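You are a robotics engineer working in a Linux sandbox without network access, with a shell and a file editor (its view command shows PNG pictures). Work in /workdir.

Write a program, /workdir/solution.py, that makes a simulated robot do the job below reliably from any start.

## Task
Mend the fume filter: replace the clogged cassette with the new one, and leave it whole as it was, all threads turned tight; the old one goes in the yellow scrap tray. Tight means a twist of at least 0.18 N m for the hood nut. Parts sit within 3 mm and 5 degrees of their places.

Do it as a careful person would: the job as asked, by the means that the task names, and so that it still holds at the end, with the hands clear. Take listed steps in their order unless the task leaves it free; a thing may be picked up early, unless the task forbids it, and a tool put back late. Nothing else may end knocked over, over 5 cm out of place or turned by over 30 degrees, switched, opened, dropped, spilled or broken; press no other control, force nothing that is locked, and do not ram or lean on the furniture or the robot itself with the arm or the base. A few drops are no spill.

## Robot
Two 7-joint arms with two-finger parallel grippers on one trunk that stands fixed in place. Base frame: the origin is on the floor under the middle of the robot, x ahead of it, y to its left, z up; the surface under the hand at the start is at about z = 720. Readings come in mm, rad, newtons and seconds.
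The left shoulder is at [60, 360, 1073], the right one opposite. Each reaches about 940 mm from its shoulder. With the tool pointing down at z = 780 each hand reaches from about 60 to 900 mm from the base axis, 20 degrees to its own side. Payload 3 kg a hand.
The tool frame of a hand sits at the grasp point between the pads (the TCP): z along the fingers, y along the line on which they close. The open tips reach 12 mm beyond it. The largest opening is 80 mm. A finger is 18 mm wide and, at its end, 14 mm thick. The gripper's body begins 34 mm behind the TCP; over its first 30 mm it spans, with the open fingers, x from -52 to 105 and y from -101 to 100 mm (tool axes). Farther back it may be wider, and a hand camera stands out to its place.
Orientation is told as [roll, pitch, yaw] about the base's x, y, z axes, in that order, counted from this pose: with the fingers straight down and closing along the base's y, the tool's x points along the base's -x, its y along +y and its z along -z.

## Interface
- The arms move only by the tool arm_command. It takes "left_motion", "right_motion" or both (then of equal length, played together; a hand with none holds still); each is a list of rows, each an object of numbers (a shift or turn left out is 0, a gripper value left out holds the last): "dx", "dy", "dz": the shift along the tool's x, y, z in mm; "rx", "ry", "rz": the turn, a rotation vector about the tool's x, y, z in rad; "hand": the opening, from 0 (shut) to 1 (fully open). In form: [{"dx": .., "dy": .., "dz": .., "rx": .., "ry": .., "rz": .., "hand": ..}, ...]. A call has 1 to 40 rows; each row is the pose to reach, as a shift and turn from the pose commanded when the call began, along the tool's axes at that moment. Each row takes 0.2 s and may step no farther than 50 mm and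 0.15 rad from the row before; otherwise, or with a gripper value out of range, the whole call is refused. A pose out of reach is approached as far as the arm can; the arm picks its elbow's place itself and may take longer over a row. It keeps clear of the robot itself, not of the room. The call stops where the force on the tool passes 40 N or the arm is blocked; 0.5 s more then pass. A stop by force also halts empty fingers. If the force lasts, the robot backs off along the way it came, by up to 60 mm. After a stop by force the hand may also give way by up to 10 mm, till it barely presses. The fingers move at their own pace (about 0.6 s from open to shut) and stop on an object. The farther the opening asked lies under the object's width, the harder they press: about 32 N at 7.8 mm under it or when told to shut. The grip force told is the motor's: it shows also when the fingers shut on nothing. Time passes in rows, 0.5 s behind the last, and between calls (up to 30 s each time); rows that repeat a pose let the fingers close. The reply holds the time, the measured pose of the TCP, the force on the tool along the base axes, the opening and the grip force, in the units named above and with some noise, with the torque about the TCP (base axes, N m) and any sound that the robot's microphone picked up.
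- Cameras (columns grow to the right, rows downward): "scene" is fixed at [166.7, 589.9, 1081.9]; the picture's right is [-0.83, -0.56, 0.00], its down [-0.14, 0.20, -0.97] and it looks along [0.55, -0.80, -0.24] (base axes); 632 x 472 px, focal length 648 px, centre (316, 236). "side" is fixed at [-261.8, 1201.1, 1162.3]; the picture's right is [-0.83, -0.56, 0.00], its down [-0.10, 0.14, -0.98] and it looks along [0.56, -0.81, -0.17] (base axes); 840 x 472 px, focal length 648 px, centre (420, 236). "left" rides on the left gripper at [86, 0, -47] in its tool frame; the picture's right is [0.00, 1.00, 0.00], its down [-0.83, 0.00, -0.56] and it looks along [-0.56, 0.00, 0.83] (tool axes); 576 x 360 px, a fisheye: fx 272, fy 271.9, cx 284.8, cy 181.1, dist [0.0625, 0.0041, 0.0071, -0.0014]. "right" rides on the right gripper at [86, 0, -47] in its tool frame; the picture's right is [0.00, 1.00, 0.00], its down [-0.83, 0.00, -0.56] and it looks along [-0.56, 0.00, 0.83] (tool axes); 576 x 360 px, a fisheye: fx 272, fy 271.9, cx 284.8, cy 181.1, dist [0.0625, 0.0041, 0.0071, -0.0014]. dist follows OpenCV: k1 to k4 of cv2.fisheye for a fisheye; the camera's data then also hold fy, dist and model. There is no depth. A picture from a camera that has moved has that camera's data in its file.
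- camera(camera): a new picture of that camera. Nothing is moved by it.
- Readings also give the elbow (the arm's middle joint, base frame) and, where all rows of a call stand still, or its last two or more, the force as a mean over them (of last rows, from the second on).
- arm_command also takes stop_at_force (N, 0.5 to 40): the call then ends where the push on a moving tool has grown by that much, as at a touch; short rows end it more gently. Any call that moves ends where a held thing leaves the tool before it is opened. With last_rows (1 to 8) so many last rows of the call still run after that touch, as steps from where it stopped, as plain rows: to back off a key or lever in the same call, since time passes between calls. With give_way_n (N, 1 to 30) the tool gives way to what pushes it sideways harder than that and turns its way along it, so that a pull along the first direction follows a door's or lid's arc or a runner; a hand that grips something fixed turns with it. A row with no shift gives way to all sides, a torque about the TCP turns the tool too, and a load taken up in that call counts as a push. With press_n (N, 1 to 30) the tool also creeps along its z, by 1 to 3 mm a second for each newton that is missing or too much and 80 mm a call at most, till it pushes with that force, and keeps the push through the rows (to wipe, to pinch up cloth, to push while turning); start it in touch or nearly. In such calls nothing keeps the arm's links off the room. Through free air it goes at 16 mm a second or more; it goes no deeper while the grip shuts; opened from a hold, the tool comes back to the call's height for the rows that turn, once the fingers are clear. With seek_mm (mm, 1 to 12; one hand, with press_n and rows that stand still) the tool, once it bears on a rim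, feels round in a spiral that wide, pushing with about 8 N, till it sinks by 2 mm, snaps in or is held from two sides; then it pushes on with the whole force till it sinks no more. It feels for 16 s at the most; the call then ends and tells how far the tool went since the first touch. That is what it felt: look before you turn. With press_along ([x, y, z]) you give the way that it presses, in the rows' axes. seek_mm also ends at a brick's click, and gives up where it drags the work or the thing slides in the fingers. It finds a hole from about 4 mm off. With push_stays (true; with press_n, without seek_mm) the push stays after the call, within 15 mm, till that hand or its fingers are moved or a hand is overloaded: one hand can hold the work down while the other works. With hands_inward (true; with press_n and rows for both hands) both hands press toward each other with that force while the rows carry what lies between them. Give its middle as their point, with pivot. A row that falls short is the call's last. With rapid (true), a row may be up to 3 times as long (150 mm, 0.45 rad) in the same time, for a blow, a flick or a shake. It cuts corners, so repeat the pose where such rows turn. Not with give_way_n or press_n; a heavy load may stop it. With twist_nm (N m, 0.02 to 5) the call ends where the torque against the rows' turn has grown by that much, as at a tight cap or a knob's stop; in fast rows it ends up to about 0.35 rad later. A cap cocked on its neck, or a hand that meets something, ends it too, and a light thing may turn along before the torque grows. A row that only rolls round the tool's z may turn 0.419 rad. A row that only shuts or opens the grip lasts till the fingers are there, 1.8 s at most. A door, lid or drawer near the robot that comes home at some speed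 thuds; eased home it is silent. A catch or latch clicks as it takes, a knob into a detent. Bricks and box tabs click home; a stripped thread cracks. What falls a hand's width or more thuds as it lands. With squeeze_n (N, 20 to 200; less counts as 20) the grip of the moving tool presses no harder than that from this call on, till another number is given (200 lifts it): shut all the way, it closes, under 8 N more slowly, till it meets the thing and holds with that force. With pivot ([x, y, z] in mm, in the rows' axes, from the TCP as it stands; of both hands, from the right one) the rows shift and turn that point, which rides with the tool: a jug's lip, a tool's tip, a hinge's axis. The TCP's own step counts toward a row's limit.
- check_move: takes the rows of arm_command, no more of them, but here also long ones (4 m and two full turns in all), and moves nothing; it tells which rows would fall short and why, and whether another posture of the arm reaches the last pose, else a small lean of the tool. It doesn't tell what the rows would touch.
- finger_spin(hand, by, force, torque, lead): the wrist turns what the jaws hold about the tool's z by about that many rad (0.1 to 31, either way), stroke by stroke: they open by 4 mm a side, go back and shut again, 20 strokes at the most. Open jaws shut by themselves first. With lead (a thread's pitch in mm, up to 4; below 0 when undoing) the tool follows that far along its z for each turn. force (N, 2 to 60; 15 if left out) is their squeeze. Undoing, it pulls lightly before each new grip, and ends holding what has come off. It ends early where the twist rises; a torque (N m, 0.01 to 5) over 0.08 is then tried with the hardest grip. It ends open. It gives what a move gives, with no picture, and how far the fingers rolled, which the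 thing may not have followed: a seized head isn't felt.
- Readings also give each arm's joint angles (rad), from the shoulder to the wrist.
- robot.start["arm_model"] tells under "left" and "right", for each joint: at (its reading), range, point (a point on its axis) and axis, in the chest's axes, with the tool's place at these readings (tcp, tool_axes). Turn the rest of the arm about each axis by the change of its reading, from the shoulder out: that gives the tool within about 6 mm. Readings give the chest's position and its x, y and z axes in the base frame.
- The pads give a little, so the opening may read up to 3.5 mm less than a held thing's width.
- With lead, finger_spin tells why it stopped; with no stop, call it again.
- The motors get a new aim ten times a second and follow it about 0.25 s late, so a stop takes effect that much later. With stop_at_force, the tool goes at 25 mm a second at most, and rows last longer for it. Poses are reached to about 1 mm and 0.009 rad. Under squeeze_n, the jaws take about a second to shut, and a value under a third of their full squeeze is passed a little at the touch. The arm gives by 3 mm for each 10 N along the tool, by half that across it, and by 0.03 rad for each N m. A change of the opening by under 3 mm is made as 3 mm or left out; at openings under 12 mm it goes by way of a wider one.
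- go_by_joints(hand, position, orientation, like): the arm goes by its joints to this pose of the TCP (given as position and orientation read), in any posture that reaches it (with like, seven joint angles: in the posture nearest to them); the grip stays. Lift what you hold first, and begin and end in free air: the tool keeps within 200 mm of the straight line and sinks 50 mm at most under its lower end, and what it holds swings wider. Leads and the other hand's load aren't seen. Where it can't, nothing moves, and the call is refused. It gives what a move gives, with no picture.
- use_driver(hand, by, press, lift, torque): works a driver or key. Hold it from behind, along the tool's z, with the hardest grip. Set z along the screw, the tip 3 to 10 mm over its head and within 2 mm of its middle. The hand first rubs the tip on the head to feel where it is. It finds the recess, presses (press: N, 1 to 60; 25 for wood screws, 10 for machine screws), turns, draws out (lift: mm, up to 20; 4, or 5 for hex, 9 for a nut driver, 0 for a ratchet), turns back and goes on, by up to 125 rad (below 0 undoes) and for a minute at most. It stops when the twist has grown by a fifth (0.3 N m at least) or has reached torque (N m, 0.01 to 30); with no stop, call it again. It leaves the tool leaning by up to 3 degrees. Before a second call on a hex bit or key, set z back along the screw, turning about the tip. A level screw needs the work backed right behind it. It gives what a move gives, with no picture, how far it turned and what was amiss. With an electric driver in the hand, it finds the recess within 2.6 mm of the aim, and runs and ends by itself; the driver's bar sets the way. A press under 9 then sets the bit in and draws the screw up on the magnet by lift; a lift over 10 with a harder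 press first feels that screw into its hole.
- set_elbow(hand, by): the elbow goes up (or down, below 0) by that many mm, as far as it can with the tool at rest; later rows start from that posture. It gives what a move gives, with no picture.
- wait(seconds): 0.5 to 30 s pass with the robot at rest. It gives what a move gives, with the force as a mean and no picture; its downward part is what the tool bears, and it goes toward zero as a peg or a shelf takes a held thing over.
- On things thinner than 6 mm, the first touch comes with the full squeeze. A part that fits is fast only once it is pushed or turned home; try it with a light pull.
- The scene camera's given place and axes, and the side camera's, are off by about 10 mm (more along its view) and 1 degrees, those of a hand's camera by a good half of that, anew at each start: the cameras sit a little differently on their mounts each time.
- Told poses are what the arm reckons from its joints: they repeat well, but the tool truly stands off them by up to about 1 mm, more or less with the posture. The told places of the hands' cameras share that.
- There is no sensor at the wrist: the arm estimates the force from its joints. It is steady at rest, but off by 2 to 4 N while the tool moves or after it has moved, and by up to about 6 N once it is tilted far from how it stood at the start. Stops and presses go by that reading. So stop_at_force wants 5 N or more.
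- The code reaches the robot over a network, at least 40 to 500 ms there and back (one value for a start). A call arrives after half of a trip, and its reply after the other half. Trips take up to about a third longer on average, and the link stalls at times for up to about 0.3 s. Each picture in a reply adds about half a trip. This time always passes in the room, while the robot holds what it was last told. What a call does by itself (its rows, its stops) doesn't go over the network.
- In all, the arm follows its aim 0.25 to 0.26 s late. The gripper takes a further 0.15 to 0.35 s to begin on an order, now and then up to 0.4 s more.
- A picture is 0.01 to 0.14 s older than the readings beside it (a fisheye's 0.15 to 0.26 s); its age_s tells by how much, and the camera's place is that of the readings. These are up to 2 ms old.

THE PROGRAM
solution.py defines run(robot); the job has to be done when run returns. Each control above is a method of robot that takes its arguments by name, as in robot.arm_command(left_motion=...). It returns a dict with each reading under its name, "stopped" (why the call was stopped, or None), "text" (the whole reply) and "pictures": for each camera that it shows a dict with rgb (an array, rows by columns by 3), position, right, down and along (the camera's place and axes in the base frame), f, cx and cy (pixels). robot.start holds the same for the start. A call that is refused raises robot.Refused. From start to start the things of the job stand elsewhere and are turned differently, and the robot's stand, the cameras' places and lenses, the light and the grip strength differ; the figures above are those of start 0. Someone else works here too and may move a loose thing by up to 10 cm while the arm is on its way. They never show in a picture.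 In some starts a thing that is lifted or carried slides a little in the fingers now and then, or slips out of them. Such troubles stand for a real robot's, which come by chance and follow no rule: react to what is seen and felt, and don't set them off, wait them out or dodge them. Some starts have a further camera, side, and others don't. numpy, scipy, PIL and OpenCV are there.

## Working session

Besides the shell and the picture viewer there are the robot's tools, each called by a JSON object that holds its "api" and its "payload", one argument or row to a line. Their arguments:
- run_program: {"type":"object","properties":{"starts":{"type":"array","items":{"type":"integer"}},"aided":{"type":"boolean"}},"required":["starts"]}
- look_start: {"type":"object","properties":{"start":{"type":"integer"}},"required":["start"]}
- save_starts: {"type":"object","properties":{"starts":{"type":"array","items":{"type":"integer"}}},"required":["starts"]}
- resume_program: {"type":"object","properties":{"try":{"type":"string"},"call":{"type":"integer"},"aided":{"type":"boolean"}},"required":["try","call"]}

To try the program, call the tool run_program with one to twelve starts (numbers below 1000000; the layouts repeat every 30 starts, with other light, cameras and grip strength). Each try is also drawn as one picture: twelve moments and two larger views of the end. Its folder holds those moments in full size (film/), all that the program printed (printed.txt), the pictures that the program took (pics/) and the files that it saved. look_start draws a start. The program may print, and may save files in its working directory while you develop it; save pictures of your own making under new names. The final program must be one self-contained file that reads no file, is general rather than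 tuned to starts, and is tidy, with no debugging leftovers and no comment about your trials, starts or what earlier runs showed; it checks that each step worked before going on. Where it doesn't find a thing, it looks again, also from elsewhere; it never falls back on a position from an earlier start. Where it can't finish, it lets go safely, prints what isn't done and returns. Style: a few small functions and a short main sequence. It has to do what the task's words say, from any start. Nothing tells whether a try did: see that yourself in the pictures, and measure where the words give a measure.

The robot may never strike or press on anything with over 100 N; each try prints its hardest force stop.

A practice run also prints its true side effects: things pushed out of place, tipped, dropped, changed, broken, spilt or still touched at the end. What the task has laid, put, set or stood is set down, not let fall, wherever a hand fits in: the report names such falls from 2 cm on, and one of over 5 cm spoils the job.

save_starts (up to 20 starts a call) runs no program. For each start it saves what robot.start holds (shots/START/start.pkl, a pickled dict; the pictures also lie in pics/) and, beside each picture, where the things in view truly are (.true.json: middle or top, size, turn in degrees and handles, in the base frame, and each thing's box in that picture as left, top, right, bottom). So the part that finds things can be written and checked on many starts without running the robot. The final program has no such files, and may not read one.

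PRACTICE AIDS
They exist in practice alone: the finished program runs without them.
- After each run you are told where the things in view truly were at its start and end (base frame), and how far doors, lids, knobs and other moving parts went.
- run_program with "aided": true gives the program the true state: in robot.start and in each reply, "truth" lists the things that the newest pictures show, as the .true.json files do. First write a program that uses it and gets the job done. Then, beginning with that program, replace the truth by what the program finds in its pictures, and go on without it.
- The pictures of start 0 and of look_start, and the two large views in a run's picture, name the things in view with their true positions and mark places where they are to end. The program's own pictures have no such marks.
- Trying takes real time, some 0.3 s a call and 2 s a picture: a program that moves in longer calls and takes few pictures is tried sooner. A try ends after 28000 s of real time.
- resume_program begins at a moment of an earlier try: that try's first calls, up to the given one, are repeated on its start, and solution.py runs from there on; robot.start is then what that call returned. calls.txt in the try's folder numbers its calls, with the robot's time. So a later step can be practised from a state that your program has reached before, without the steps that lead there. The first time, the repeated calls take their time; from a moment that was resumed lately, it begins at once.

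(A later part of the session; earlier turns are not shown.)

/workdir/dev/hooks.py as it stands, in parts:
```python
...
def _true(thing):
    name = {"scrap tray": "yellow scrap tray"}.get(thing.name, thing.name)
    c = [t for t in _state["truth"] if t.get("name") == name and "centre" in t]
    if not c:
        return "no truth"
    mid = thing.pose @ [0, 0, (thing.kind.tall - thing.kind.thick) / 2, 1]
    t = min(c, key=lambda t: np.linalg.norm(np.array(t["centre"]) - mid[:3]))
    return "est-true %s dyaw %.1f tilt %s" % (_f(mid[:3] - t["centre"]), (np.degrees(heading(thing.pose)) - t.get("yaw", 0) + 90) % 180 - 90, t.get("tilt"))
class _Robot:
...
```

{"api": "run_program", "payload": {
  "starts": [128,150,154,157,160,163],
  "aided": true
}}

```text
start 128: the program ran to its end; ended at 933 s after 319 calls; force stops 0; side effects: none; picture: runs/029_start128/film.png
truly, at the start (base frame, mm): carbon cassette middle [775.0, 20.0, 780.0], turned -90.0 degrees; new cassette middle [792.0, 314.0, 730.0], turned 88.0 degrees; fleece cassette middle [775.0, 20.0, 820.0], turned -90.0 degrees; inlet hood middle [775.0, 20.0, 847.0], turned -90.0 degrees; hood nut middle [775.0, 86.0, 845.0], turned -90.0 degrees; hood nut middle [775.0, -46.0, 845.0], turned -90.0 degrees; clogged cassette middle [775.0, 20.0, 800.0], turned -90.0 degrees; yellow scrap tray top [653.0, -207.0, 724.0], turned -108.0 degrees; whale rib middle [674.0, 408.0, 750.0], turned -90.0 degrees; yellow scrap tray middle [653.0, -207.0, 732.0], turned -108.0 degrees; whale rib middle [675.0, 444.0, 770.0], turned -90.0 degrees; vacuum former sheet frame middle [705.0, -680.0, 1023.0], slid to 190.0 (shut 0.0, open 190.0)
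truly, at the end (base frame, mm): carbon cassette middle [775.0, 20.0, 780.0], turned -90.0 degrees; new cassette middle [784.0, 182.0, 732.0], turned 116.0 degrees; fleece cassette middle [723.0, 178.0, 730.0], turned -65.0 degrees; inlet hood middle [658.0, 2.0, 737.0], turned -76.0 degrees; hood nut middle [705.0, 42.0, 730.0], turned -9.0 degrees; hood nut middle [752.0, -259.0, 727.0], turned 150.0 degrees; clogged cassette middle [653.0, -206.0, 734.0], turned -108.0 degrees; yellow scrap tray top [653.0, -207.0, 724.0], turned -108.0 degrees
truly, parts that move: vacuum former sheet frame slides from 0 (shut) to 190 (open) mm: 190 at the start, 190 to 190 on the way, 190 at the end
Trying again: the hood nut slipped out of the fingers.
Trying again: the inlet hood slipped out of the fingers.
Trying again: the fleece cassette slipped out of the fingers.
Trying again: the new cassette slipped out of the fingers.
Trying again: something is in the way at the new cassette.
Trying again: something is in the way at the new cassette.
Trying again: something is in the way at the new cassette.
Trying again: something is in the way at the new cassette.
Trying again: something is in the way at the new cassette.
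Trying again: something is in the way at the new cassette.
Trying again: something is in the way at the new cassette.
Stopped: no try with the new cassette worked. Not done: refit the new cassette, refit the fleece cassette, refit the inlet hood, refit the hood nut, refit the hood nut, run down the hood nut, tighten the hood nut, tighten the hood nut, tighten the hood nut.

start 150: the program ran to its end; ended at 1504 s after 565 calls; force stops 0; side effects: ff nut0 on the floor; picture: runs/029_start150/film.png
truly, at the start (base frame, mm): carbon cassette middle [725.0, -30.0, 780.0], turned -90.0 degrees; new cassette middle [634.0, 123.0, 730.0], turned -175.0 degrees; fleece cassette middle [725.0, -30.0, 820.0], turned -90.0 degrees; inlet hood middle [725.0, -30.0, 847.0], turned -90.0 degrees; hood nut middle [725.0, 36.0, 845.0], turned -90.0 degrees; hood nut middle [725.0, -96.0, 845.0], turned -90.0 degrees; clogged cassette middle [725.0, -30.0, 800.0], turned -90.0 degrees; yellow scrap tray top [700.0, -266.0, 724.0], turned -88.0 degrees; whale rib middle [625.0, 394.0, 770.0], turned -90.0 degrees; whale rib middle [624.0, 358.0, 750.0], turned -90.0 degrees; whale rib middle [625.0, 430.0, 757.0], turned -90.0 degrees; rib comb middle [625.0, 430.0, 729.0], turned -90.0 degrees; whale rib middle [625.0, 466.0, 743.0], turned -90.0 degrees; whale rib middle [625.0, 502.0, 766.0], turned -90.0 degrees; leaflet middle [911.0, 250.0, 853.0], turned 90.0 degrees; yellow scrap tray middle [700.0, -266.0, 732.0], turned -88.0 degrees
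truly, at the end (base frame, mm): carbon cassette middle [725.0, -30.0, 780.0], turned -90.0 degrees; new cassette middle [725.0, -31.0, 800.0], turned 90.0 degrees; fleece cassette middle [725.0, -30.0, 820.0], turned -90.0 degrees; inlet hood middle [724.0, -30.0, 847.0], turned -90.0 degrees; hood nut middle [-1297.0, 3403.0, 10.0], turned 94.0 degrees; hood nut middle [725.0, -96.0, 851.0], turned 35.0 degrees; clogged cassette middle [706.0, -269.0, 734.0], turned -90.0 degrees; yellow scrap tray top [705.0, -269.0, 724.0], turned -91.0 degrees; whale rib middle [625.0, 394.0, 770.0], turned -90.0 degrees; whale rib middle [624.0, 358.0, 750.0], turned -90.0 degrees; whale rib middle [625.0, 430.0, 757.0], turned -90.0 degrees; whale rib middle [625.0, 502.0, 766.0], turned -90.0 degrees; whale rib middle [625.0, 466.0, 743.0], turned -90.0 degrees
Trying again: the hood nut slipped out of the fingers.
Trying again: the inlet hood slipped out of the fingers.
Trying again: the fleece cassette slipped out of the fingers.
Trying again: the new cassette has moved.
Trying again: the fleece cassette slipped out of the fingers.
Trying again: the inlet hood has moved.
Trying again: the fingers missed the inlet hood.
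Trying again: the inlet hood has moved.
Trying again: the inlet hood has moved.
Trying again: the inlet hood slipped out of the fingers.
Trying again: the hood nut has moved.
Trying again: the hood nut has moved.
Trying again: the right hand did not get where it was sent.
Trying again: the right hand did not get where it was sent.
Trying again: the right hand did not get where it was sent.
Trying again: the right hand did not get where it was sent.
Trying again: the right hand did not get where it was sent.
Trying again: the right hand did not get where it was sent.
Stopped: no try with the hood nut worked. Not done: refit the hood nut, run down the hood nut, tighten the hood nut, tighten the hood nut, tighten the hood nut.

start 154: the program ran to its end; ended at 723 s after 192 calls; force stops 0; side effects: ff worn was dropped, not set down; picture: runs/029_start154/film.png
truly, at the start (base frame, mm): carbon cassette middle [675.0, 20.0, 780.0], turned -90.0 degrees; new cassette middle [604.0, 214.0, 730.0], turned 143.0 degrees; fleece cassette middle [675.0, 20.0, 820.0], turned -90.0 degrees; inlet hood middle [675.0, 20.0, 847.0], turned -90.0 degrees; hood nut middle [675.0, 86.0, 845.0], turned -90.0 degrees; hood nut middle [675.0, -46.0, 845.0], turned -90.0 degrees; clogged cassette middle [675.0, 20.0, 800.0], turned -90.0 degrees; yellow scrap tray top [600.0, -201.0, 724.0], turned -123.0 degrees; leaflet middle [861.0, 300.0, 853.0], turned 90.0 degrees; whale rib middle [575.0, 444.0, 770.0], turned -90.0 degrees; whale rib middle [574.0, 408.0, 750.0], turned -90.0 degrees; yellow scrap tray middle [600.0, -201.0, 732.0], turned -123.0 degrees; whale rib middle [575.0, 480.0, 757.0], turned -90.0 degrees; rib comb middle [575.0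, 480.0, 729.0], turned -90.0 degrees; whale rib middle [575.0, 516.0, 743.0], turned -90.0 degrees
truly, at the end (base frame, mm): carbon cassette middle [675.0, 20.0, 780.0], turned -90.0 degrees; new cassette middle [604.0, 214.0, 730.0], turned 143.0 degrees; fleece cassette middle [565.0, 95.0, 730.0], turned -61.0 degrees; inlet hood middle [549.0, -79.0, 737.0], turned -120.0 degrees; hood nut middle [679.0, 152.0, 727.0], turned 175.0 degrees; hood nut middle [600.0, 311.0, 727.0], turned 90.0 degrees; clogged cassette middle [611.0, -155.0, 747.0], turned -118.0 degrees; yellow scrap tray top [600.0, -201.0, 724.0], turned -123.0 degrees; whale rib middle [575.0, 444.0, 770.0], turned -90.0 degrees; whale rib middle [574.0, 408.0, 750.0], turned -90.0 degrees; vacuum former sheet frame middle [605.0, -680.0, 1023.0], slid to 190.0 (shut 0.0, open 190.0); whale rib middle [575.0, 480.0, 757.0], turned -90.0 degrees; whale rib middle [575.0, 552.0, 766.0], turned -90.0 degrees; whale rib middle [575.0, 516.0, 743.0], turned -90.0 degrees; rib comb middle [575.0, 480.0, 729.0], turned -90.0 degrees
truly, parts that move: vacuum former sheet frame slides from 0 (shut) to 190 (open) mm: 190 at the start, 190 to 190 on the way, 190 at the end
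Trying again: the hood nut slipped out of the fingers.
Trying again: the hood nut slipped out of the fingers.
Trying again: the fleece cassette slipped out of the fingers.
Trying again: the clogged cassette slipped out of the fingers.
Stopped: there is no room for the clogged cassette. Not done: scrap the clogged cassette, refit the new cassette, refit the fleece cassette, refit the inlet hood, refit the hood nut, refit the hood nut, run down the hood nut, tighten the hood nut, tighten the hood nut, tighten the hood nut.

start 157: the program ran to its end; ended at 472 s after 149 calls; force stops 0; side effects: none; picture: runs/029_start157/film.png
truly, at the start (base frame, mm): carbon cassette middle [675.0, 70.0, 780.0], turned -90.0 degrees; new cassette middle [593.0, 247.0, 730.0], turned -23.0 degrees; fleece cassette middle [675.0, 70.0, 820.0], turned -90.0 degrees; inlet hood middle [675.0, 70.0, 847.0], turned -90.0 degrees; hood nut middle [675.0, 136.0, 845.0], turned -90.0 degrees; hood nut middle [675.0, 4.0, 845.0], turned -90.0 degrees; clogged cassette middle [675.0, 70.0, 800.0], turned -90.0 degrees; yellow scrap tray top [565.0, -117.0, 724.0], turned -114.0 degrees; yellow scrap tray middle [565.0, -117.0, 732.0], turned -114.0 degrees; leaflet middle [847.0, -89.0, 853.0], turned -88.0 degrees; whale rib middle [574.0, 458.0, 750.0], turned -90.0 degrees; whale rib middle [575.0, 494.0, 770.0], turned -90.0 degrees; leaflet middle [861.0, 350.0, 853.0], turned 90.0 degrees; whale rib middle [575.0, 530.0, 757.0], turned -90.0 degrees; vacuum former sheet frame middle [605.0, -630.0, 1023.0], slid to 190.0 (shut 0.0, open 190.0); rib comb middle [575.0, 530.0, 729.0], turned -90.0 degrees
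truly, at the end (base frame, mm): carbon cassette middle [675.0, 70.0, 780.0], turned -90.0 degrees; new cassette middle [593.0, 247.0, 730.0], turned -23.0 degrees; fleece cassette middle [675.0, 70.0, 820.0], turned -90.0 degrees; inlet hood middle [675.0, 70.0, 847.0], turned -90.0 degrees; hood nut middle [575.0, -321.0, 726.0], turned -96.0 degrees; hood nut middle [675.0, 4.0, 845.0], turned -89.0 degrees; clogged cassette middle [675.0, 70.0, 800.0], turned -90.0 degrees; yellow scrap tray top [565.0, -117.0, 724.0], turned -114.0 degrees; vacuum former sheet frame middle [605.0, -630.0, 1023.0], slid to 190.0 (shut 0.0, open 190.0); whale rib middle [575.0, 494.0, 770.0], turned -90.0 degrees; whale rib middle [574.0, 458.0, 750.0], turned -90.0 degrees; whale rib middle [575.0, 530.0, 757.0], turned -90.0 degrees
truly, parts that move: vacuum former sheet frame slides from 0 (shut) to 190 (open) mm: 190 at the start, 190 to 190 on the way, 190 at the end
Trying again: the hood nut slipped out of the fingers.
Trying again: the left hand did not get where it was sent.
Trying again: the hood nut has moved.
Trying again: the left hand did not get where it was sent.
Trying again: the hood nut has moved.
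Trying again: the left hand did not get where it was sent.
Trying again: the hood nut has moved.
Trying again: the left hand did not get where it was sent.
Stopped: no try with the hood nut worked. Not done: park the hood nut, park the hood nut, park the inlet hood, park the fleece cassette, scrap the clogged cassette, refit the new cassette, refit the fleece cassette, refit the inlet hood, refit the hood nut, refit the hood nut, run down the hood nut, tighten the hood nut, tighten the hood nut, tighten the hood nut.

start 160: the program ran to its end; ended at 1211 s after 506 calls; force stops 0; side effects: ff nut1 on the floor; picture: runs/029_start160/film.png
truly, at the start (base frame, mm): carbon cassette middle [675.0, 70.0, 780.0], turned -90.0 degrees; new cassette middle [609.0, 242.0, 730.0], turned 165.0 degrees; fleece cassette middle [675.0, 70.0, 820.0], turned -90.0 degrees; inlet hood middle [675.0, 70.0, 847.0], turned -90.0 degrees; hood nut middle [675.0, 136.0, 845.0], turned -90.0 degrees; hood nut middle [675.0, 4.0, 845.0], turned -90.0 degrees; clogged cassette middle [675.0, 70.0, 800.0], turned -90.0 degrees; yellow scrap tray top [537.0, -174.0, 724.0], turned -98.0 degrees; yellow scrap tray middle [537.0, -174.0, 732.0], turned -98.0 degrees; whale rib middle [575.0, 494.0, 770.0], turned -90.0 degrees; whale rib middle [574.0, 458.0, 750.0], turned -90.0 degrees; leaflet middle [859.0, -95.0, 853.0], turned -90.0 degrees
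truly, at the end (base frame, mm): 
truly, parts that move: vacuum former sheet frame slides from 0 (shut) to 190 (open) mm: 190 at the start, 190 to 190 on the way, 190 at the end
Trying again: the hood nut slipped out of the fingers.
Trying again: the hood nut slipped out of the fingers.
Trying again: the clogged cassette slipped out of the fingers.
Trying again: the clogged cassette slipped out of the fingers.
Trying again: the new cassette slipped out of the fingers.
Trying again: the new cassette slipped out of the fingers.
Trying again: the hood nut slipped out of the fingers.
Trying again: the hood nut slipped out of the fingers.
Trying again: the fingers missed the hood nut.
Trying again: the fingers missed the hood nut.
Trying again: the fingers missed the hood nut.
Trying again: the fingers missed the hood nut.
Trying again: the fingers missed the hood nut.
Trying again: the fingers missed the hood nut.
Stopped: no try with the hood nut worked. Not done: refit the hood nut, refit the hood nut, run down the hood nut, tighten the hood nut, tighten the hood nut, tighten the hood nut.

start 163: the program ran to its end; ended at 959 s after 336 calls; force stops 1, the hardest at 40 N; side effects: ff worn was dropped, not set down; picture: runs/029_start163/film.png
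truly, at the start (base frame, mm): carbon cassette middle [725.0, -30.0, 780.0], turned -90.0 degrees; new cassette middle [621.0, 136.0, 730.0], turned 24.0 degrees; fleece cassette middle [725.0, -30.0, 820.0], turned -90.0 degrees; inlet hood middle [725.0, -30.0, 847.0], turned -90.0 degrees; hood nut middle [725.0, 36.0, 845.0], turned -90.0 degrees; hood nut middle [725.0, -96.0, 845.0], turned -90.0 degrees; clogged cassette middle [725.0, -30.0, 800.0], turned -90.0 degrees; yellow scrap tray top [603.0, -217.0, 724.0], turned -95.0 degrees; yellow scrap tray middle [603.0, -217.0, 732.0], turned -95.0 degrees; leaflet middle [911.0, 250.0, 853.0], turned 90.0 degrees; whale rib middle [624.0, 358.0, 750.0], turned -90.0 degrees; whale rib middle [625.0, 394.0, 770.0], turned -90.0 degrees
truly, at the end (base frame, mm): carbon cassette middle [725.0, -30.0, 780.0], turned -90.0 degrees; new cassette middle [621.0, 136.0, 730.0], turned 24.0 degrees; fleece cassette middle [721.0, -241.0, 730.0], turned -90.0 degrees; inlet hood middle [581.0, -13.0, 737.0], turned -90.0 degrees; hood nut middle [728.0, 172.0, 727.0], turned 6.0 degrees; hood nut middle [581.0, 209.0, 727.0], turned 150.0 degrees; clogged cassette middle [615.0, -196.0, 745.0], turned -96.0 degrees; yellow scrap tray top [608.0, -214.0, 724.0], turned -94.0 degrees; whale rib middle [625.0, 394.0, 770.0], turned -90.0 degrees; whale rib middle [624.0, 358.0, 750.0], turned -90.0 degrees; whale rib middle [625.0, 430.0, 757.0], turned -90.0 degrees; whale rib middle [625.0, 502.0, 766.0], turned -90.0 degrees; whale rib middle [625.0, 466.0, 743.0], turned -90.0 degrees
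Trying again: the hood nut slipped out of the fingers.
Trying again: the hood nut slipped out of the fingers.
Trying again: the inlet hood slipped out of the fingers.
Trying again: the clogged cassette slipped out of the fingers.
Trying again: something is in the way at the clogged cassette.
Trying again: something is in the way at the clogged cassette.
Trying again: something is in the way at the clogged cassette.
Trying again: something is in the way at the clogged cassette.
Trying again: something is in the way at the clogged cassette.
Trying again: something is in the way at the clogged cassette.
Trying again: something is in the way at the clogged cassette.
Stopped: no try with the clogged cassette worked. Not done: scrap the clogged cassette, refit the new cassette, refit the fleece cassette, refit the inlet hood, refit the hood nut, refit the hood nut, run down the hood nut, tighten the hood nut, tighten the hood nut, tighten the hood nut.
```

```bash
cd /workdir; for s in 128 150 154 157 160 163; do echo "== $s"; awk '/DROP/{d=$0; n=0} d && /locate/ && n<1 {sub(/.*DROP/,"",d); l=$0; sub(/.*locate [a-z]+ [a-z]+/,"",l); print d, "->", l; n++}' runs/029_start$s/log.txt | sed 's/\[0.0 0.0 [-0-9.]*\]//; s/est-true/err/' | cut -c1-140; done
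```

```text
== 128
 park hood nut at [-232 132] tray ->  [644.7 -214.3 739.0] err [-0.3 -1.3 0.5] dyaw 0.0 tilt 0
 park inlet hood at [-20 117]  ->  [659.7 3.3 728.0] err [1.7 1.3 0.0] dyaw 0.5 tilt 0
 park fleece cassette at [150 51]  ->  [721.1 181.6 740.0] err [1.1 0.6 0.0] dyaw -0.2 tilt 0
 refit new cassette at [163 1]  ->  [784.8 182.5 740.0] err [2.8 0.5 -9.0] dyaw -0.9 tilt 21
== 150
 park hood nut at [-238 7] tray ->  [719.9 -267.9 739.0] err [-0.1 -0.9 0.5] dyaw -0.0 tilt 0
 park inlet hood at [-130 70]  ->  [655.9 -153.8 728.0] err [3.9 -0.8 -20.0] dyaw 2.1 tilt 16
 park fleece cassette at [-58 105]  ->  [542.9 -55.6 740.0] err [1.9 1.4 0.0] dyaw 0.1 tilt 180
 refit fleece cassette at [-32 27]  ->  [583.7 -65.6 740.0] err [1.7 1.4 0.0] dyaw 0.7 tilt 0
 refit inlet hood at [-24 85]  ->  [642.3 -53.1 728.0] err [1.3 0.9 0.0] dyaw 0.6 tilt 0
== 154
 park hood nut at [138 2]  ->  [673.7 158.1 735.0] err [-0.3 -0.9 0.5] dyaw 0.4 tilt 0
 park hood nut at [-190 59] tray ->  [613.4 -169.3 739.0] err [-0.6 1.7 0.5] dyaw 0.7 tilt 0
 park fleece cassette at [78 113]  ->  [564.5 94.1 740.0] err [-0.5 -0.9 0.0] dyaw -0.3 tilt 0
 scrap clogged cassette at [-151 51]  ->  [619.5 -143.1 744.0] err [8.5 11.9 -13.0] dyaw 0.3 tilt 10
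== 157
 park hood nut at [-89 9]  ->  [721.4 33.1 735.0] err [46.4 29.1 -117.5] dyaw 10.2 tilt 0
== 160
 park hood nut at [39 44]  ->  [523.4 108.6 735.0] no truth
 park hood nut at [-230 152] tray ->  [531.3 -197.9 739.0] no truth
 scrap clogged cassette at [-92 48]  ->  [509.6 10.1 740.0] no truth
 refit new cassette at [110 45]  ->  [673.0 272.9 740.0] no truth
 refit hood nut at [-58 6]  ->  [504.3 98.2 853.0] no truth
== 163
 park hood nut at [142 -2]  ->  [729.2 113.2 735.0] err [1.2 0.2 0.5] dyaw 0.2 tilt 0
 park hood nut at [-145 107] tray ->  [619.0 -177.0 739.0] err [-0.0 -1.0 0.5] dyaw 0.8 tilt 0
 park inlet hood at [8 116]  ->  [610.8 -22.7 728.0] err [0.8 0.3 0.0] dyaw -0.3 tilt 0
 scrap clogged cassette at [-174 112]  ->  [611.6 -198.5 744.0] err [1.6 0.5 -11.0] dyaw -0.8 tilt 8
```

```bash
cd /workdir && ls && wc -l src/*.py && cat build.sh && cat src/d_job.py
```

```text
build.sh
dev
m.py
mont.py
ov.py
pics
runs
shots
solution.py
src
start0
t1.py
t10.py
t11.py
t12.py
t13.py
t14.py
t2.py
t20.py
t21.py
t22.py
t23.py
t3.py
t4.py
t5.py
t6.py
t7.py
t8.py
t9.py
v
  177 src/a_shapes.py
  919 src/all.py
  127 src/b_vision.py
  127 src/c_arm.py
  488 src/d_job.py
 1838 total
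#!/bin/bash
cat src/a_shapes.py src/b_vision.py src/c_arm.py src/d_job.py > src/all.py
if [ "$1" = dev ]; then cat src/all.py dev/hooks.py > solution.py; else cp src/all.py solution.py; fi
python3 -c "import ast;ast.parse(open('solution.py').read())"

# ---------------------------------------------------------------- knowing the bench

def hand_points(opening):
    """Points on the underside of a hand with its fingers that far open."""
    body = [(x, y, 34) for x in (-38, 0, 38) for y in np.linspace(-101, 101, 11)]
    camera = [(x, y, 34) for x in np.linspace(-105, 52, 9) for y in (-20, 20)]
    fingers = [(x, side * (opening / 2 + out), z) for x in (-9, 9) for side in (-1, 1)
               for out, z in ((0, -12), (14, -12), (26, 12))]
    return np.array(body + camera + fingers)


def gap(points, top, half):
    """The least distance of each set of points from a box that stands on the table."""
    local = apply(np.linalg.inv(top), points)
    return np.maximum((abs(local[..., :2]) - half).max(-1), local[..., 2]).min(-1)


@dataclass
class Way:
    arm: Arm
    grip: np.ndarray
    goal: np.ndarray
    ease: float
    merit: float


class Bench:
    """The two arms, and what is known of the things before them."""

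    def __init__(self, robot):
        self.arms = [Arm(robot, side) for side in ("left", "right")]
        self.filter = pose(700, 0, TABLE, np.pi / 2)  # till it is found, the middle of the arms' reach
        self.nuts = [Thing("hood nut", NUT, pose(x, 0, 133)) for x in (ROD, -ROD)]
        self.hood = Thing("inlet hood", HOOD, pose(z=118))
        self.fleece = Thing("fleece cassette", FLEECE, pose(z=110))
        self.clogged = Thing("clogged cassette", CLOGGED, pose(z=90))
        self.new = Thing("new cassette", NEW, pose(z=90))
        self.tray = Thing("scrap tray", TRAY)
        self.things = [*self.nuts, self.hood, self.fleece, self.clogged, self.new, self.tray]
        self.booked = {}   # room on the mat that is kept for a thing
        self.shunned = []  # places where setting a thing down has failed
        self.working = self.arms[1]

    def use(self, arm):
        """Make this the working arm and clear the other away."""
        for other in self.arms:
            if other is not arm and apart(other.pose, other.rest) > 20:
                other.travel(other.rest)
        self.working = arm
        return arm

    def nearest(self, place):
        return min(self.arms, key=lambda arm: apart(arm.shoulder, place))

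    def find(self, arm, kind, places, span, may_lie=None):
        """Look for a thing near the places from where the hand is, then from all over the mat."""
        found = detect(arm.view(), kind, places, span, may_lie)
        lookouts = [pose(*(self.filter @ pose(*spot))[:2, 3], TABLE + 350) for spot in LOOKOUTS]
        for lookout in sorted(lookouts, key=lambda p: apart(p, places[0])):
            if found is None:
                self.use(arm).travel(arm.within_reach(lookout))
                found = detect(arm.view(), kind, places, 450, may_lie)
        return found

    def may_lie(self, thing, points):
        """Tells for each point whether it is on the bench and not taken by a thing of the same colour."""
        flat = apply(np.linalg.inv(self.filter), points)[..., :2]
        free = ((flat > WITHIN[0]) & (flat < WITHIN[1])).all(-1)
        for other in self.things:
            alike = other is not thing and other.kind.tint == thing.kind.tint
            if alike and other.pose is not None and apart(other.pose, self.filter) > 40:
                free &= np.linalg.norm(points - other.pose[:3, 3], axis=-1) > 1.7 * thing.kind.half[1]
        return free

    def locate(self, arm, thing, span=130):
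        """Bring the thing's pose up to date: it may have been moved, or have fallen."""
        heights = [thing.pose[2, 3], TABLE + thing.kind.thick]
        if thing.seat is not None and apart(thing.pose, self.filter) < 120:
            heights += [TABLE + thing.seat[2, 3], ROD_TOP + thing.kind.thick]
        places = [level(thing.pose, z) for z in dict.fromkeys(np.round(heights))]
        found = self.find(arm, thing.kind, places, span, lambda points: self.may_lie(thing, points))
        if found is None:
            raise Stuck(f"the {thing.name} is nowhere to be seen")
        in_tray = thing is not self.tray and (abs(step_between(self.tray.pose, found)[:2]) < TRAY.half).all()
        thing.pose = level(found, TABLE + TRAY_FLOOR + thing.kind.thick) if in_tray else found

    def look_round(self):
        for thing in filter(Thing.on_mat, self.things):
            self.locate(self.working, thing)

    def calibrate(self, arm):
        """Sight the two nuts from all round: that gives the camera's true place and the filter's."""
        sightings = []
        for yaw, height, back in SIGHTS:
            hand = pose(*self.filter[:2, 3], TABLE + height, np.radians(yaw) * arm.sign) @ pose(-back)
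            self.use(arm).travel(arm.within_reach(hand))
            view = arm.view()
            for nut in self.nuts:
                found = detect(view, NUT, [self.filter @ nut.seat], 45)
                if found is not None:
                    sightings.append((view.picture, nut.seat, view.project(found[:3, 3])))
        arm.mount, arm.filter = fit_mount(sightings, self.filter)

    def survey(self):
        nuts = self.find(self.arms[1], BOTH_NUTS, [raised(self.filter, 133)], 450)
        if nuts is None:
            raise Stuck("the filter is nowhere to be seen")
        self.filter = level(nuts, TABLE)
        for arm, loose in zip(self.arms[::-1], (self.tray, self.new)):
            self.calibrate(arm)
            loose.pose = raised(self.filter, loose.kind.thick)
            self.locate(arm, loose, 450)
        self.filter = self.nearest(self.filter).filter
        for thing in (*self.nuts, self.hood, self.fleece, self.clogged):
            thing.pose = self.filter @ thing.seat
        self.book_spots()

    def boxes(self, without):
        loose = [(level(t.pose, t.pose[2, 3] + t.kind.tall), t.kind.half) for t in self.things if t is not without]
        walls = [(self.tray.pose @ pose(*top), half) for top, half in TRAY_WALLS if without.kind is NUT]
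        return loose + walls + [(self.filter @ pose(*top), half) for top, half in FIXTURES]

    def ease(self, arm, thing, places, grips):
        """The margin of reach and room (mm, 10 will do) for the thing at each place in each grip."""
        hands = places[:, None] @ grips
        points = apply(hands, hand_points(thing.kind.width + 24))
        feet = places[:, None, None, :3, 3] * [1, 1, 0]
        room = [np.where(gap(feet, *box) < 0, np.inf, gap(points, *box)) for box in self.boxes(thing)]
        return np.min([*room, arm.spare(hands)], axis=0).clip(max=10)

    def clearance(self, thing, places):
        """How far the thing at each place is from the others."""
        rims = thing.kind.footprint(places)
        return np.min([gap(rims, *box) for box in self.boxes(thing)], axis=0)

    def overhang(self, thing, places):
        """How far the thing at each place reaches over the mat's edge."""
        rims = thing.kind.footprint(np.linalg.inv(self.filter) @ places)[..., :2]
        return np.maximum(MAT[0] - rims, rims - MAT[1]).max(axis=(1, 2)).clip(min=0)

    def free_spot(self, thing, arms):
        """The poses of the thing at the best spot of the mat where these arms can handle it."""
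        kind = thing.kind
        yaws = np.arange(0, 2 * np.pi / kind.turns, np.pi / 6)
        local = np.array([pose(x, y, kind.thick, yaw) for x in np.arange(*MAT[:, 0], 10)
                          for y in np.arange(*MAT[:, 1], 10) for yaw in yaws])
        spots = self.filter @ local
        room = self.clearance(thing, spots)
        free = (room >= 6) & (self.overhang(thing, spots) < 0.01)
        if not free.any():
            raise Stuck(f"there is no room for the {thing.name}")
        merit = room.clip(max=20) / 2 - np.hypot(local[:, 0, 3] / 50, (local[:, 1, 3] - 30) / 20)
        spots, rims, merit = spots[free], kind.footprint(spots[free]), merit[free]
        for other in self.things:
            if other is not thing:
                place, finger_room = self.booked.get(other, other.pose), (30, other.kind.width / 2 + 26)
                clear = np.minimum(gap(rims, place, other.kind.half), gap(rims, place, finger_room))
                merit += 3 * clear.clip(max=12)
        for place in self.shunned:
            merit -= 100 * (apart(spots, place) < 80)
        for arm in arms:
            merit += 5 * self.ease(arm, thing, spots, kind.grips()[0][:kind.turns]).max(1)
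        return spots[merit.argmax()] @ kind.ways_round()

    def book_spots(self):
        """Keep room for the large parts, and for a change of hands where no arm spans filter and tray."""
        if max(min(arm.reach_left(t.pose) for t in (self.clogged, self.tray)) for arm in self.arms) < 0:
            self.booked[self.clogged] = self.free_spot(self.clogged, self.arms)[0]
        for thing in (self.fleece, self.hood):
            self.booked[thing] = self.free_spot(thing, [self.nearest(self.filter)])[0]

    def way(self, arm, thing, start, goals, holds=Kind.grips):
        """The arm's best way to bring the thing from start to one of the goals in one grip."""
        grips, cost = holds(thing.kind)
        ends = start[None], goals
        ease = np.minimum(*(self.ease(arm, thing, end, grips) for end in ends))
        wrists = sum(abs(arm.wrist_for(end[:, None] @ grips) - arm.WRIST_MIDDLE) for end in ends)
        stretch = sum(apart(arm.shoulder, end[0]) for end in ends)
        merit = ease - cost - wrists - stretch / 100 - apart(goals, goals[0])[:, None] / 5
        goal, grip = np.unravel_index(merit.argmax(), merit.shape)
        return Way(arm, grips[grip], goals[goal], ease[goal, grip], merit[goal, grip])

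    def best_way(self, thing, target, holds=Kind.grips):
        """The better arm's way to one of the poses target(arm)."""
        ways = [self.way(arm, thing, thing.pose, target(arm), holds) for arm in self.arms]
        return max(ways, key=lambda way: way.merit)

    def detour(self, thing, target):
        """Where no one grip spans the way to target, the way to a spot for a new grip; else None."""
        direct = self.best_way(thing, target)
        if direct.ease >= 3:
            return None
        taker = self.best_way(thing, lambda arm: thing.pose[None]).arm
        putter = max(self.arms, key=lambda arm: self.way(arm, thing, target(arm)[0], target(arm)).merit)
        legs = [(self.way(taker, thing, thing.pose, spot[None]), self.way(putter, thing, spot, target(putter)))
                for spot in self.free_spot(thing, {taker, putter})]
        there, onward = max(legs, key=lambda pair: pair[0].merit + pair[1].merit)
        return there if min(there.ease, onward.ease) > direct.ease + 3 else None

    def way_out(self, thing):
        """Where there is no room to grip a thing on the mat, the way to draw it clear; else None."""
        def ease(places):
            return np.max([self.ease(arm, thing, places, thing.kind.grips()[0]) for arm in self.arms], (0, 2))

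        now = ease(thing.pose[None])[0]
        if now >= 3 or not thing.on_mat():
            return None
        places = np.array([pose(run * np.cos(angle), run * np.sin(angle)) @ thing.pose
                           for angle in np.arange(24) * np.pi / 12 for run in range(10, 200, 10)])
        room = np.minimum.accumulate(self.clearance(thing, places).reshape(24, -1), axis=1).ravel()
        free = (room > 0) & (self.overhang(thing, places) <= self.overhang(thing, thing.pose[None]))
        gain = np.where(free, ease(places) - now, -np.inf)
        best = np.argmax(gain + room.clip(max=8) - apart(places, thing.pose) / 50)
        return self.best_way(thing, lambda arm: places[[best]], Kind.touches) if gain[best] > 3 else None


# ---------------------------------------------------------------- handling

def is_fast(arm):
    """Pull lightly at what the fingers hold; tells whether it stays."""
    return arm.move(raised(arm.pose, 8), 2, stop_at_force=6)


def unscrew(arm):
    for _ in range(6):
        if not is_fast(arm) or "come off" in arm.spin(-31, lead=-1.0):
            return
        arm.grip(0)
    raise Mishap("a hood nut does not come off")


def bears(arm, by):
    """Turn the nut down by that much at most; tells whether its twist has risen."""
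    why = arm.spin(by, torque=TWIST)
    if why and "twist" not in why and "too hard" not in why:
        raise Mishap(f"turning a hood nut failed ({why})")
    return bool(why)


def straddle(arm, thing, hand):
    """Put the open fingers round the thing."""
    arm.travel(raised(hand, 30 + thing.kind.tall / 2))
    arm.grip(thing.kind.width + 24)
    if all(arm.lower(hand, 5) for _ in range(3)):
        raise Mishap(f"something is in the way at the {thing.name}")


def approach(bench, arm, thing, grip):
    """Look at the thing from just above, and see that it is still where it was."""
    bench.use(arm).travel(raised(thing.pose @ grip, HOVER))
    arm.grip(thing.kind.width + 24)
    expected = thing.pose
    bench.locate(arm, thing)
    change = step_between(expected, thing.pose)
    if np.linalg.norm(change[:3]) > 15 or abs(change[5]) > 0.15:
        raise Mishap(f"the {thing.name} has moved")


def draw_clear(bench, thing):
    """Where a hand has no room to grip the thing, draw it along the mat under the fingertips."""
    way = bench.way_out(thing)
    if way is None:
        return
    arm = way.arm
    approach(bench, arm, thing, way.grip)
    arm.grip(12)
    arm.lower(raised(thing.pose @ way.grip, -6), 5)
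    if abs((arm.pose - thing.pose @ way.grip)[2, 3]) > 4:
        raise Mishap(f"the fingertips missed the {thing.name}")
    arm.move(way.goal @ way.grip, 5, press_n=5)
    arm.go(raised(arm.pose, HOVER), 15)
    thing.pose = way.goal
    bench.locate(arm, thing)
    if bench.way_out(thing):
        raise Mishap(f"there is still no room round the {thing.name}")


def take(bench, arm, thing, grip):
    """Grip the thing, unscrew it if need be, and lift it."""
    approach(bench, arm, thing, grip)
    straddle(arm, thing, thing.pose @ grip)
    arm.grip(0)
    if abs(arm.width - thing.kind.width) > 3.5:
        raise Mishap(f"the fingers missed the {thing.name}")
    if thing.kind is NUT and apart(thing.pose, bench.filter @ thing.seat) < 8:
        unscrew(arm)
    arm.load, arm.hold = thing, np.linalg.inv(grip)
    arm.rise()


def hold_over(arm, place):
    """Bring the load to place, allowing for how it lies in the fingers; returns how far it has slid."""
    kind, before = arm.load.kind, arm.hold
    arm.travel(raised(place, 12) @ np.linalg.inv(before))
    seen = (apply(before, kind.edges[:, :3])[:, 0] < 0) | (kind.edges[:, 2] > 0) | (kind is NUT)
    turn = pose(yaw=heading(before))
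    edges = np.hstack([apply(turn, kind.edges[seen, i:i + 3]) for i in (0, 3)])
    doubt = [0.5, 0.3, 4, 0, 0, 0] if kind is NUT else [6, 0.5, 4, 0, 0.08, 0.05 if kind is HOOD else 0.003]
    score, found = refine(arm.view(), edges, arm.pose @ before @ turn.T, doubt, 0.25)
    now = np.linalg.inv(arm.pose) @ found @ turn
    slide = np.linalg.norm(step_between(before, now) * [1, 1, 1, ROD, ROD, ROD])
    sure = score > (0.25 if kind is HOOD else 0.4)
    if sure and slide > 4:
        arm.hold = now
    arm.go(place @ np.linalg.inv(arm.hold), 10)
    return slide if sure else np.inf


def set_down(bench, arm, goal):
    thing = arm.load
    bench.shunned.append(goal)
    hold_over(arm, raised(goal, 28))
    arm.lower(raised(goal, -10) @ np.linalg.inv(arm.hold))
    if thing.pose[2, 3] > goal[2, 3] + 7:
        raise Mishap(f"something lies where the {thing.name} was to go")
    arm.release()
    arm.go(raised(arm.pose, HOVER), 15)
    thing.pose = level(thing.pose, goal[2, 3])
    bench.shunned.pop()
    bench.booked.pop(thing, None)
    bench.locate(arm, thing)


def put_in_tray(bench, arm, goal):
    thing = arm.load
    set_down(bench, arm, goal)
    bench.locate(arm, bench.tray)
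    ends = apply(np.linalg.inv(bench.tray.pose) @ thing.pose, thing.kind.edges[:, :3])
    if (abs(ends[:, :2]) > TRAY.half).any():
        raise Mishap(f"the {thing.name} is not in the tray")


def meet_rods(arm, goal, force, radius, play):
    """Lower the load onto the rods and feel it in, unless it has slid by more than play."""
    thing = arm.load
    if hold_over(arm, level(goal, ROD_TOP + thing.kind.thick + 6)) > play:
        raise Mishap(f"the {thing.name} has slid in the fingers")
    arm.lower(raised(goal, -3) @ np.linalg.inv(arm.hold), 2)
    if thing.pose[2, 3] > goal[2, 3] + 1.5:
        arm.seek(force, radius)


def check_seat(arm, thing, seat):
    """Lift the open hand and see that the thing lies level on its seat."""
    arm.go(raised(arm.pose, HOVER + 10), 15)
    doubt = [0.3, 0.3, 3, 0, 0, 0] if thing.kind is NUT else [2, 2, 3, 0.02, 0.03, 0.03]
    score, found = refine(arm.view(), thing.kind.edges, seat, doubt)
    miss = step_between(seat, found)
    thing.pose = seat
    if score < 0.35 or np.linalg.norm(miss[:3]) > 3.5 or np.linalg.norm(miss[3:]) > 0.06:
        raise Mishap(f"the {thing.name} is not on its seat")


def put_on_rods(bench, arm, goal):
    thing = arm.load
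    meet_rods(arm, goal, force=6, radius=5, play=12)
    if thing.pose[2, 3] > goal[2, 3] + 4:
        raise Mishap(f"the {thing.name} does not go down the rods")
    arm.release()
    check_seat(arm, thing, goal)


def start_thread(bench, arm, goal):
    meet_rods(arm, goal, force=5, radius=4, play=4)
    arm.move(arm.pose @ pose(yaw=-2), press_n=5)
    if not is_fast(arm):
        raise Mishap("a hood nut has not caught its thread")
    arm.release()
    arm.rise()


def recover(bench, thing):
    """Get the working hand free and empty, and see afresh where the thing is."""
    arm = bench.working
    if arm.load:
        arm.rise()
        spots = bench.free_spot(thing, [arm])
        set_down(bench, arm, spots[bench.ease(arm, thing, spots, np.linalg.inv(arm.hold)[None]).argmax()])
    else:
        arm.grip(max(arm.width, thing.kind.width) + 6)
        arm.rise()
        bench.locate(arm, thing)


def carry(bench, thing, way, put):
    take(bench, way.arm, thing, way.grip)
    put(bench, way.arm, way.goal)


def bring(bench, thing, target, put):
    """Put the thing at one of the poses target(arm), by way of the mat if need be."""
    detour = bench.detour(thing, target)
    if detour:
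        carry(bench, thing, detour, set_down)
    carry(bench, thing, bench.best_way(thing, target), put)


# ---------------------------------------------------------------- the job

def park(bench, thing):
    if not thing.on_mat() or bench.overhang(thing, thing.pose[None])[0] > 5:
        carry(bench, thing, bench.best_way(thing, lambda arm: bench.free_spot(thing, [arm])), set_down)
    bench.booked.pop(thing, None)


def scrap(bench, thing):
    tray = bench.tray
    arm = bench.use(bench.nearest(tray.pose))
    arm.travel(arm.within_reach(pose(*tray.pose[:2, 3], TRAVEL + 20)))
    bench.locate(arm, tray)
    z = TRAY_FLOOR + thing.kind.thick - TRAY.thick
    inside = np.array([pose(x, 0, z) @ way for x in (0, -10, 10) for way in thing.kind.ways_round()])
    bring(bench, thing, lambda arm: tray.pose @ inside, put_in_tray)


def refit(bench, thing):
    ways = thing.kind.ways_round()[:1 if thing in (bench.hood, bench.fleece) else None]
    put = start_thread if thing.kind is NUT else put_on_rods
    bring(bench, thing, lambda arm: arm.filter @ thing.seat @ ways, put)


def run_down(bench, nut):
    """Turn the nut till it bears on the hood; returns the arm and its pose round the nut."""
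    way = bench.best_way(nut, lambda arm: arm.filter @ nut.seat[None])
    arm, hand = bench.use(way.arm), raised(way.goal @ way.grip, 1)
    straddle(arm, nut, hand)
    for _ in range(8):
        down = bears(arm, 31)
        arm.go(hand)
        if down:
            return arm, hand
    raise Mishap("a hood nut does not come to bear")


def tighten(bench, nut):
    """Nip the nut up with the hardest grip, and feel that it turns no more."""
    arm, hand = run_down(bench, nut)
    arm.grip(0)
    arm.move(hand @ pose(yaw=-NIP))
    arm.release()
    if not bears(arm, 0.6):
        raise Mishap("a hood nut still turns")
    check_seat(arm, nut, arm.filter @ nut.seat)


def persist(bench, step, thing):
    """Do a step; where it goes wrong, free the hand, look again and try anew."""
    for attempt in range(TRIES):
        try:
            if attempt:
                recover(bench, thing)
            if attempt == 2:
                bench.look_round()
            draw_clear(bench, thing)
            return step(bench, thing)
        except Mishap as mishap:
            print(f"Trying again: {mishap}.")
    raise Stuck(f"no try with the {thing.name} worked")


def clear_away(bench):
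    for arm in sorted(bench.arms, key=lambda a: a is not bench.working):
        try:
            if arm.load:
                recover(bench, arm.load)
            arm.grip(arm.width + 6)
            arm.rise()
            arm.travel(arm.rest)
        except (Mishap, Stuck) as why:
            print(f"The {arm.side} hand is not clear: {why}.")


def run(robot):
    bench = Bench(robot)
    steps = [(park, thing) for thing in (*bench.nuts, bench.hood, bench.fleece)] + [(scrap, bench.clogged)]
    steps += [(refit, thing) for thing in (bench.new, bench.fleece, bench.hood, *bench.nuts[::-1])]
    left, right = bench.nuts
    steps += [(run_down, left), (tighten, right), (tighten, left), (tighten, right)]
    try:
        bench.survey()
        while steps:
            persist(bench, *steps[0])
            steps.pop(0)
    except (Mishap, Stuck, robot.Refused) as why:
        undone = (f"{step.__name__.replace('_', ' ')} the {thing.name}" for step, thing in steps)
        print(f"Stopped: {why}. Not done: {', '.join(undone)}.")
    clear_away(bench)
```

```bash
cd /workdir && cat src/c_arm.py
```

```text
# ---------------------------------------------------------------- moving

class Arm:
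    TOOL_AXES = np.array([-1, 1, -1, -1, 1, -1])  # from a hand's frame to the rows' axes
    WRIST_MIDDLE = -0.785
    WRIST_HEIGHT = 207

    def __init__(self, robot, side):
        self.robot, self.side = robot, side
        self.sign = 1 if side == "left" else -1
        self.shoulder = pose(60, 360 * self.sign, 1073)
        self.rest = pose(380, 350 * self.sign, TABLE + 380)
        self.mount = np.zeros(6)
        self.filter = None  # the filter's pose on the table, as this arm reckons it
        self.load = None    # the thing in the fingers
        self.hold = None    # its pose in the hand's frame
        self.read(robot.start)

    def read(self, reply):
        self.pose = pose(*reply[f"{self.side}_position"])
        self.pose[:3, :3] = Rotation.from_euler("xyz", reply[f"{self.side}_orientation"]).as_matrix()
        self.wrist = reply[f"{self.side}_joint angles"][6]
        self.width = reply[f"{self.side}_grip_width"]
        self.stopped = reply["stopped"] or ""
        if self.load:
            self.load.pose = self.pose @ self.hold
        return reply

    def command(self, rows, **options):
        self.read(self.robot.arm_command(**{f"{self.side}_motion": rows}, **options))
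        if self.load and abs(self.width - self.load.kind.width) > 8:
            lost, self.load = self.load, None
            lost.pose = level(lost.pose, TABLE + lost.kind.thick)
            raise Mishap(f"the {lost.name} slipped out of the fingers")

    def view(self):
        self.read(self.robot.wait(seconds=0.5))
        return View(self.robot.camera(camera=self.side)["pictures"][self.side], self.mount)

    def wrist_for(self, hands, near=WRIST_MIDDLE):
        """The last joint's angle at these poses, taken within half a turn of near."""
        offset = hands[..., :2, 3] - self.shoulder[:2, 3]
        return near + wrap(self.sign * (heading(hands) - np.arctan2(offset[..., 1], offset[..., 0])) - near)

    def reach_left(self, hands):
        wrists = hands @ pose(z=self.WRIST_HEIGHT)
        return 720 - np.hypot(apart(wrists, self.shoulder) - 88, (wrists - self.shoulder)[..., 2, 3])

    def spare(self, hands):
        """What these poses leave of the arm's reach and of its wrist's turn, in mm."""
        return np.minimum(self.reach_left(hands), 50 * (2.6 - abs(self.wrist_for(hands) - self.WRIST_MIDDLE)))

    def within_reach(self, hand):
        while self.reach_left(hand) < 25:
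            hand = pose(*(0.02 * (self.shoulder - hand)[:2, 3]), 5) @ hand
        return hand

    def leaned(self, hand):
        """At full stretch the hand leans out a little, which leaves the elbow some bend."""
        x, y = (hand - self.shoulder)[:2, 3] / apart(hand, self.shoulder)
        angle = np.clip((6 - self.reach_left(hand)) / self.WRIST_HEIGHT, 0, 0.05)
        return hand @ nudge([0, 0, 0, *angle * np.array([y, -x, 0]) @ hand[:3, :3]])

    def way_to(self, goal, step):
        """Poses along a straight line, turning the way round that the wrist allows."""
        start, end = (np.r_[p[:3, 3], Rotation.from_matrix(p[:3, :3]).as_euler("xyz")] for p in (self.pose, goal))
        roll = self.sign * (self.wrist_for(goal) - self.wrist_for(self.pose, self.wrist))
        end[5] = start[5] + roll + wrap(end[5] - start[5] - roll)
        count = int(max(np.linalg.norm(end[:3] - start[:3]) / step, np.linalg.norm(end[3:] - start[3:]) / 0.12))
        return [self.leaned(nudge([*p[:3], *Rotation.from_euler("xyz", p[3:]).as_rotvec()]))
                for p in np.linspace(start, end, count + 2)[1:]]

    def move(self, goal, step=35, **options):
        """Go straight to goal; tells whether something stopped the hand on its way."""
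        way = self.way_to(goal, step)
        for first in range(0, len(way), 24):
            steps = [step_between(self.pose, p) * self.TOOL_AXES for p in way[first:first + 24]]
            self.command([dict(zip(("dx", "dy", "dz", "rx", "ry", "rz"), s.tolist())) for s in steps], **options)
            if self.stopped:
                return True
        return False

    def go(self, goal, step=35):
        """Go to goal through free air, with care on the way down among the things."""
        care = {"stop_at_force": 15} if goal[2, 3] < min(self.pose[2, 3], TRAVEL) - 15 else {}
        if self.move(goal, step, **care) or np.linalg.norm((goal - self.pose)[:3, 3]) > 8:
            raise Mishap(f"the {self.side} hand did not get where it was sent")

    def lower(self, goal, step=3):
        """Go gently down to goal; tells whether it touched something."""
        return self.move(goal, step, stop_at_force=6)

    def rise(self, z=TRAVEL):
        if self.pose[2, 3] < z - 5:
            self.go(raised(self.pose, z - self.pose[2, 3]), 10 if self.load else 25)

    def travel(self, goal):
        """Go to goal, over the top of the filter unless it is close by."""
        step = 25 if self.load else 35
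        if apart(self.pose, goal) > 20 or abs(wrap(heading(goal) - heading(self.pose))) > 0.2:
            self.rise()
            if goal[2, 3] < TRAVEL:
                self.go(raised(goal, TRAVEL - goal[2, 3]), step)
        self.go(goal, step)

    def grip(self, width):
        """Set the opening. A stop halts the fingers, so the order is then given again."""
        for _ in range(3):
            self.command([{"hand": min(width / 80, 1.0)}] * 2)
            if not self.stopped:
                return
        raise Mishap(f"the {self.side} fingers are blocked")

    def release(self):
        self.load = None
        self.grip(self.width + 6)

    def seek(self, force, radius):
        """Press straight down and feel round till the load sinks onto what it bears on."""
        down = -self.pose[2, :3] * self.TOOL_AXES[:3]
        self.command([{}] * 2, press_n=force, seek_mm=radius, press_along=down.tolist())

    def spin(self, by, **options):
        """Turn what is between the fingers; tells why it stopped."""
        self.read(self.robot.finger_spin(hand=self.side, by=by, force=30, **options))
        return self.stopped
```

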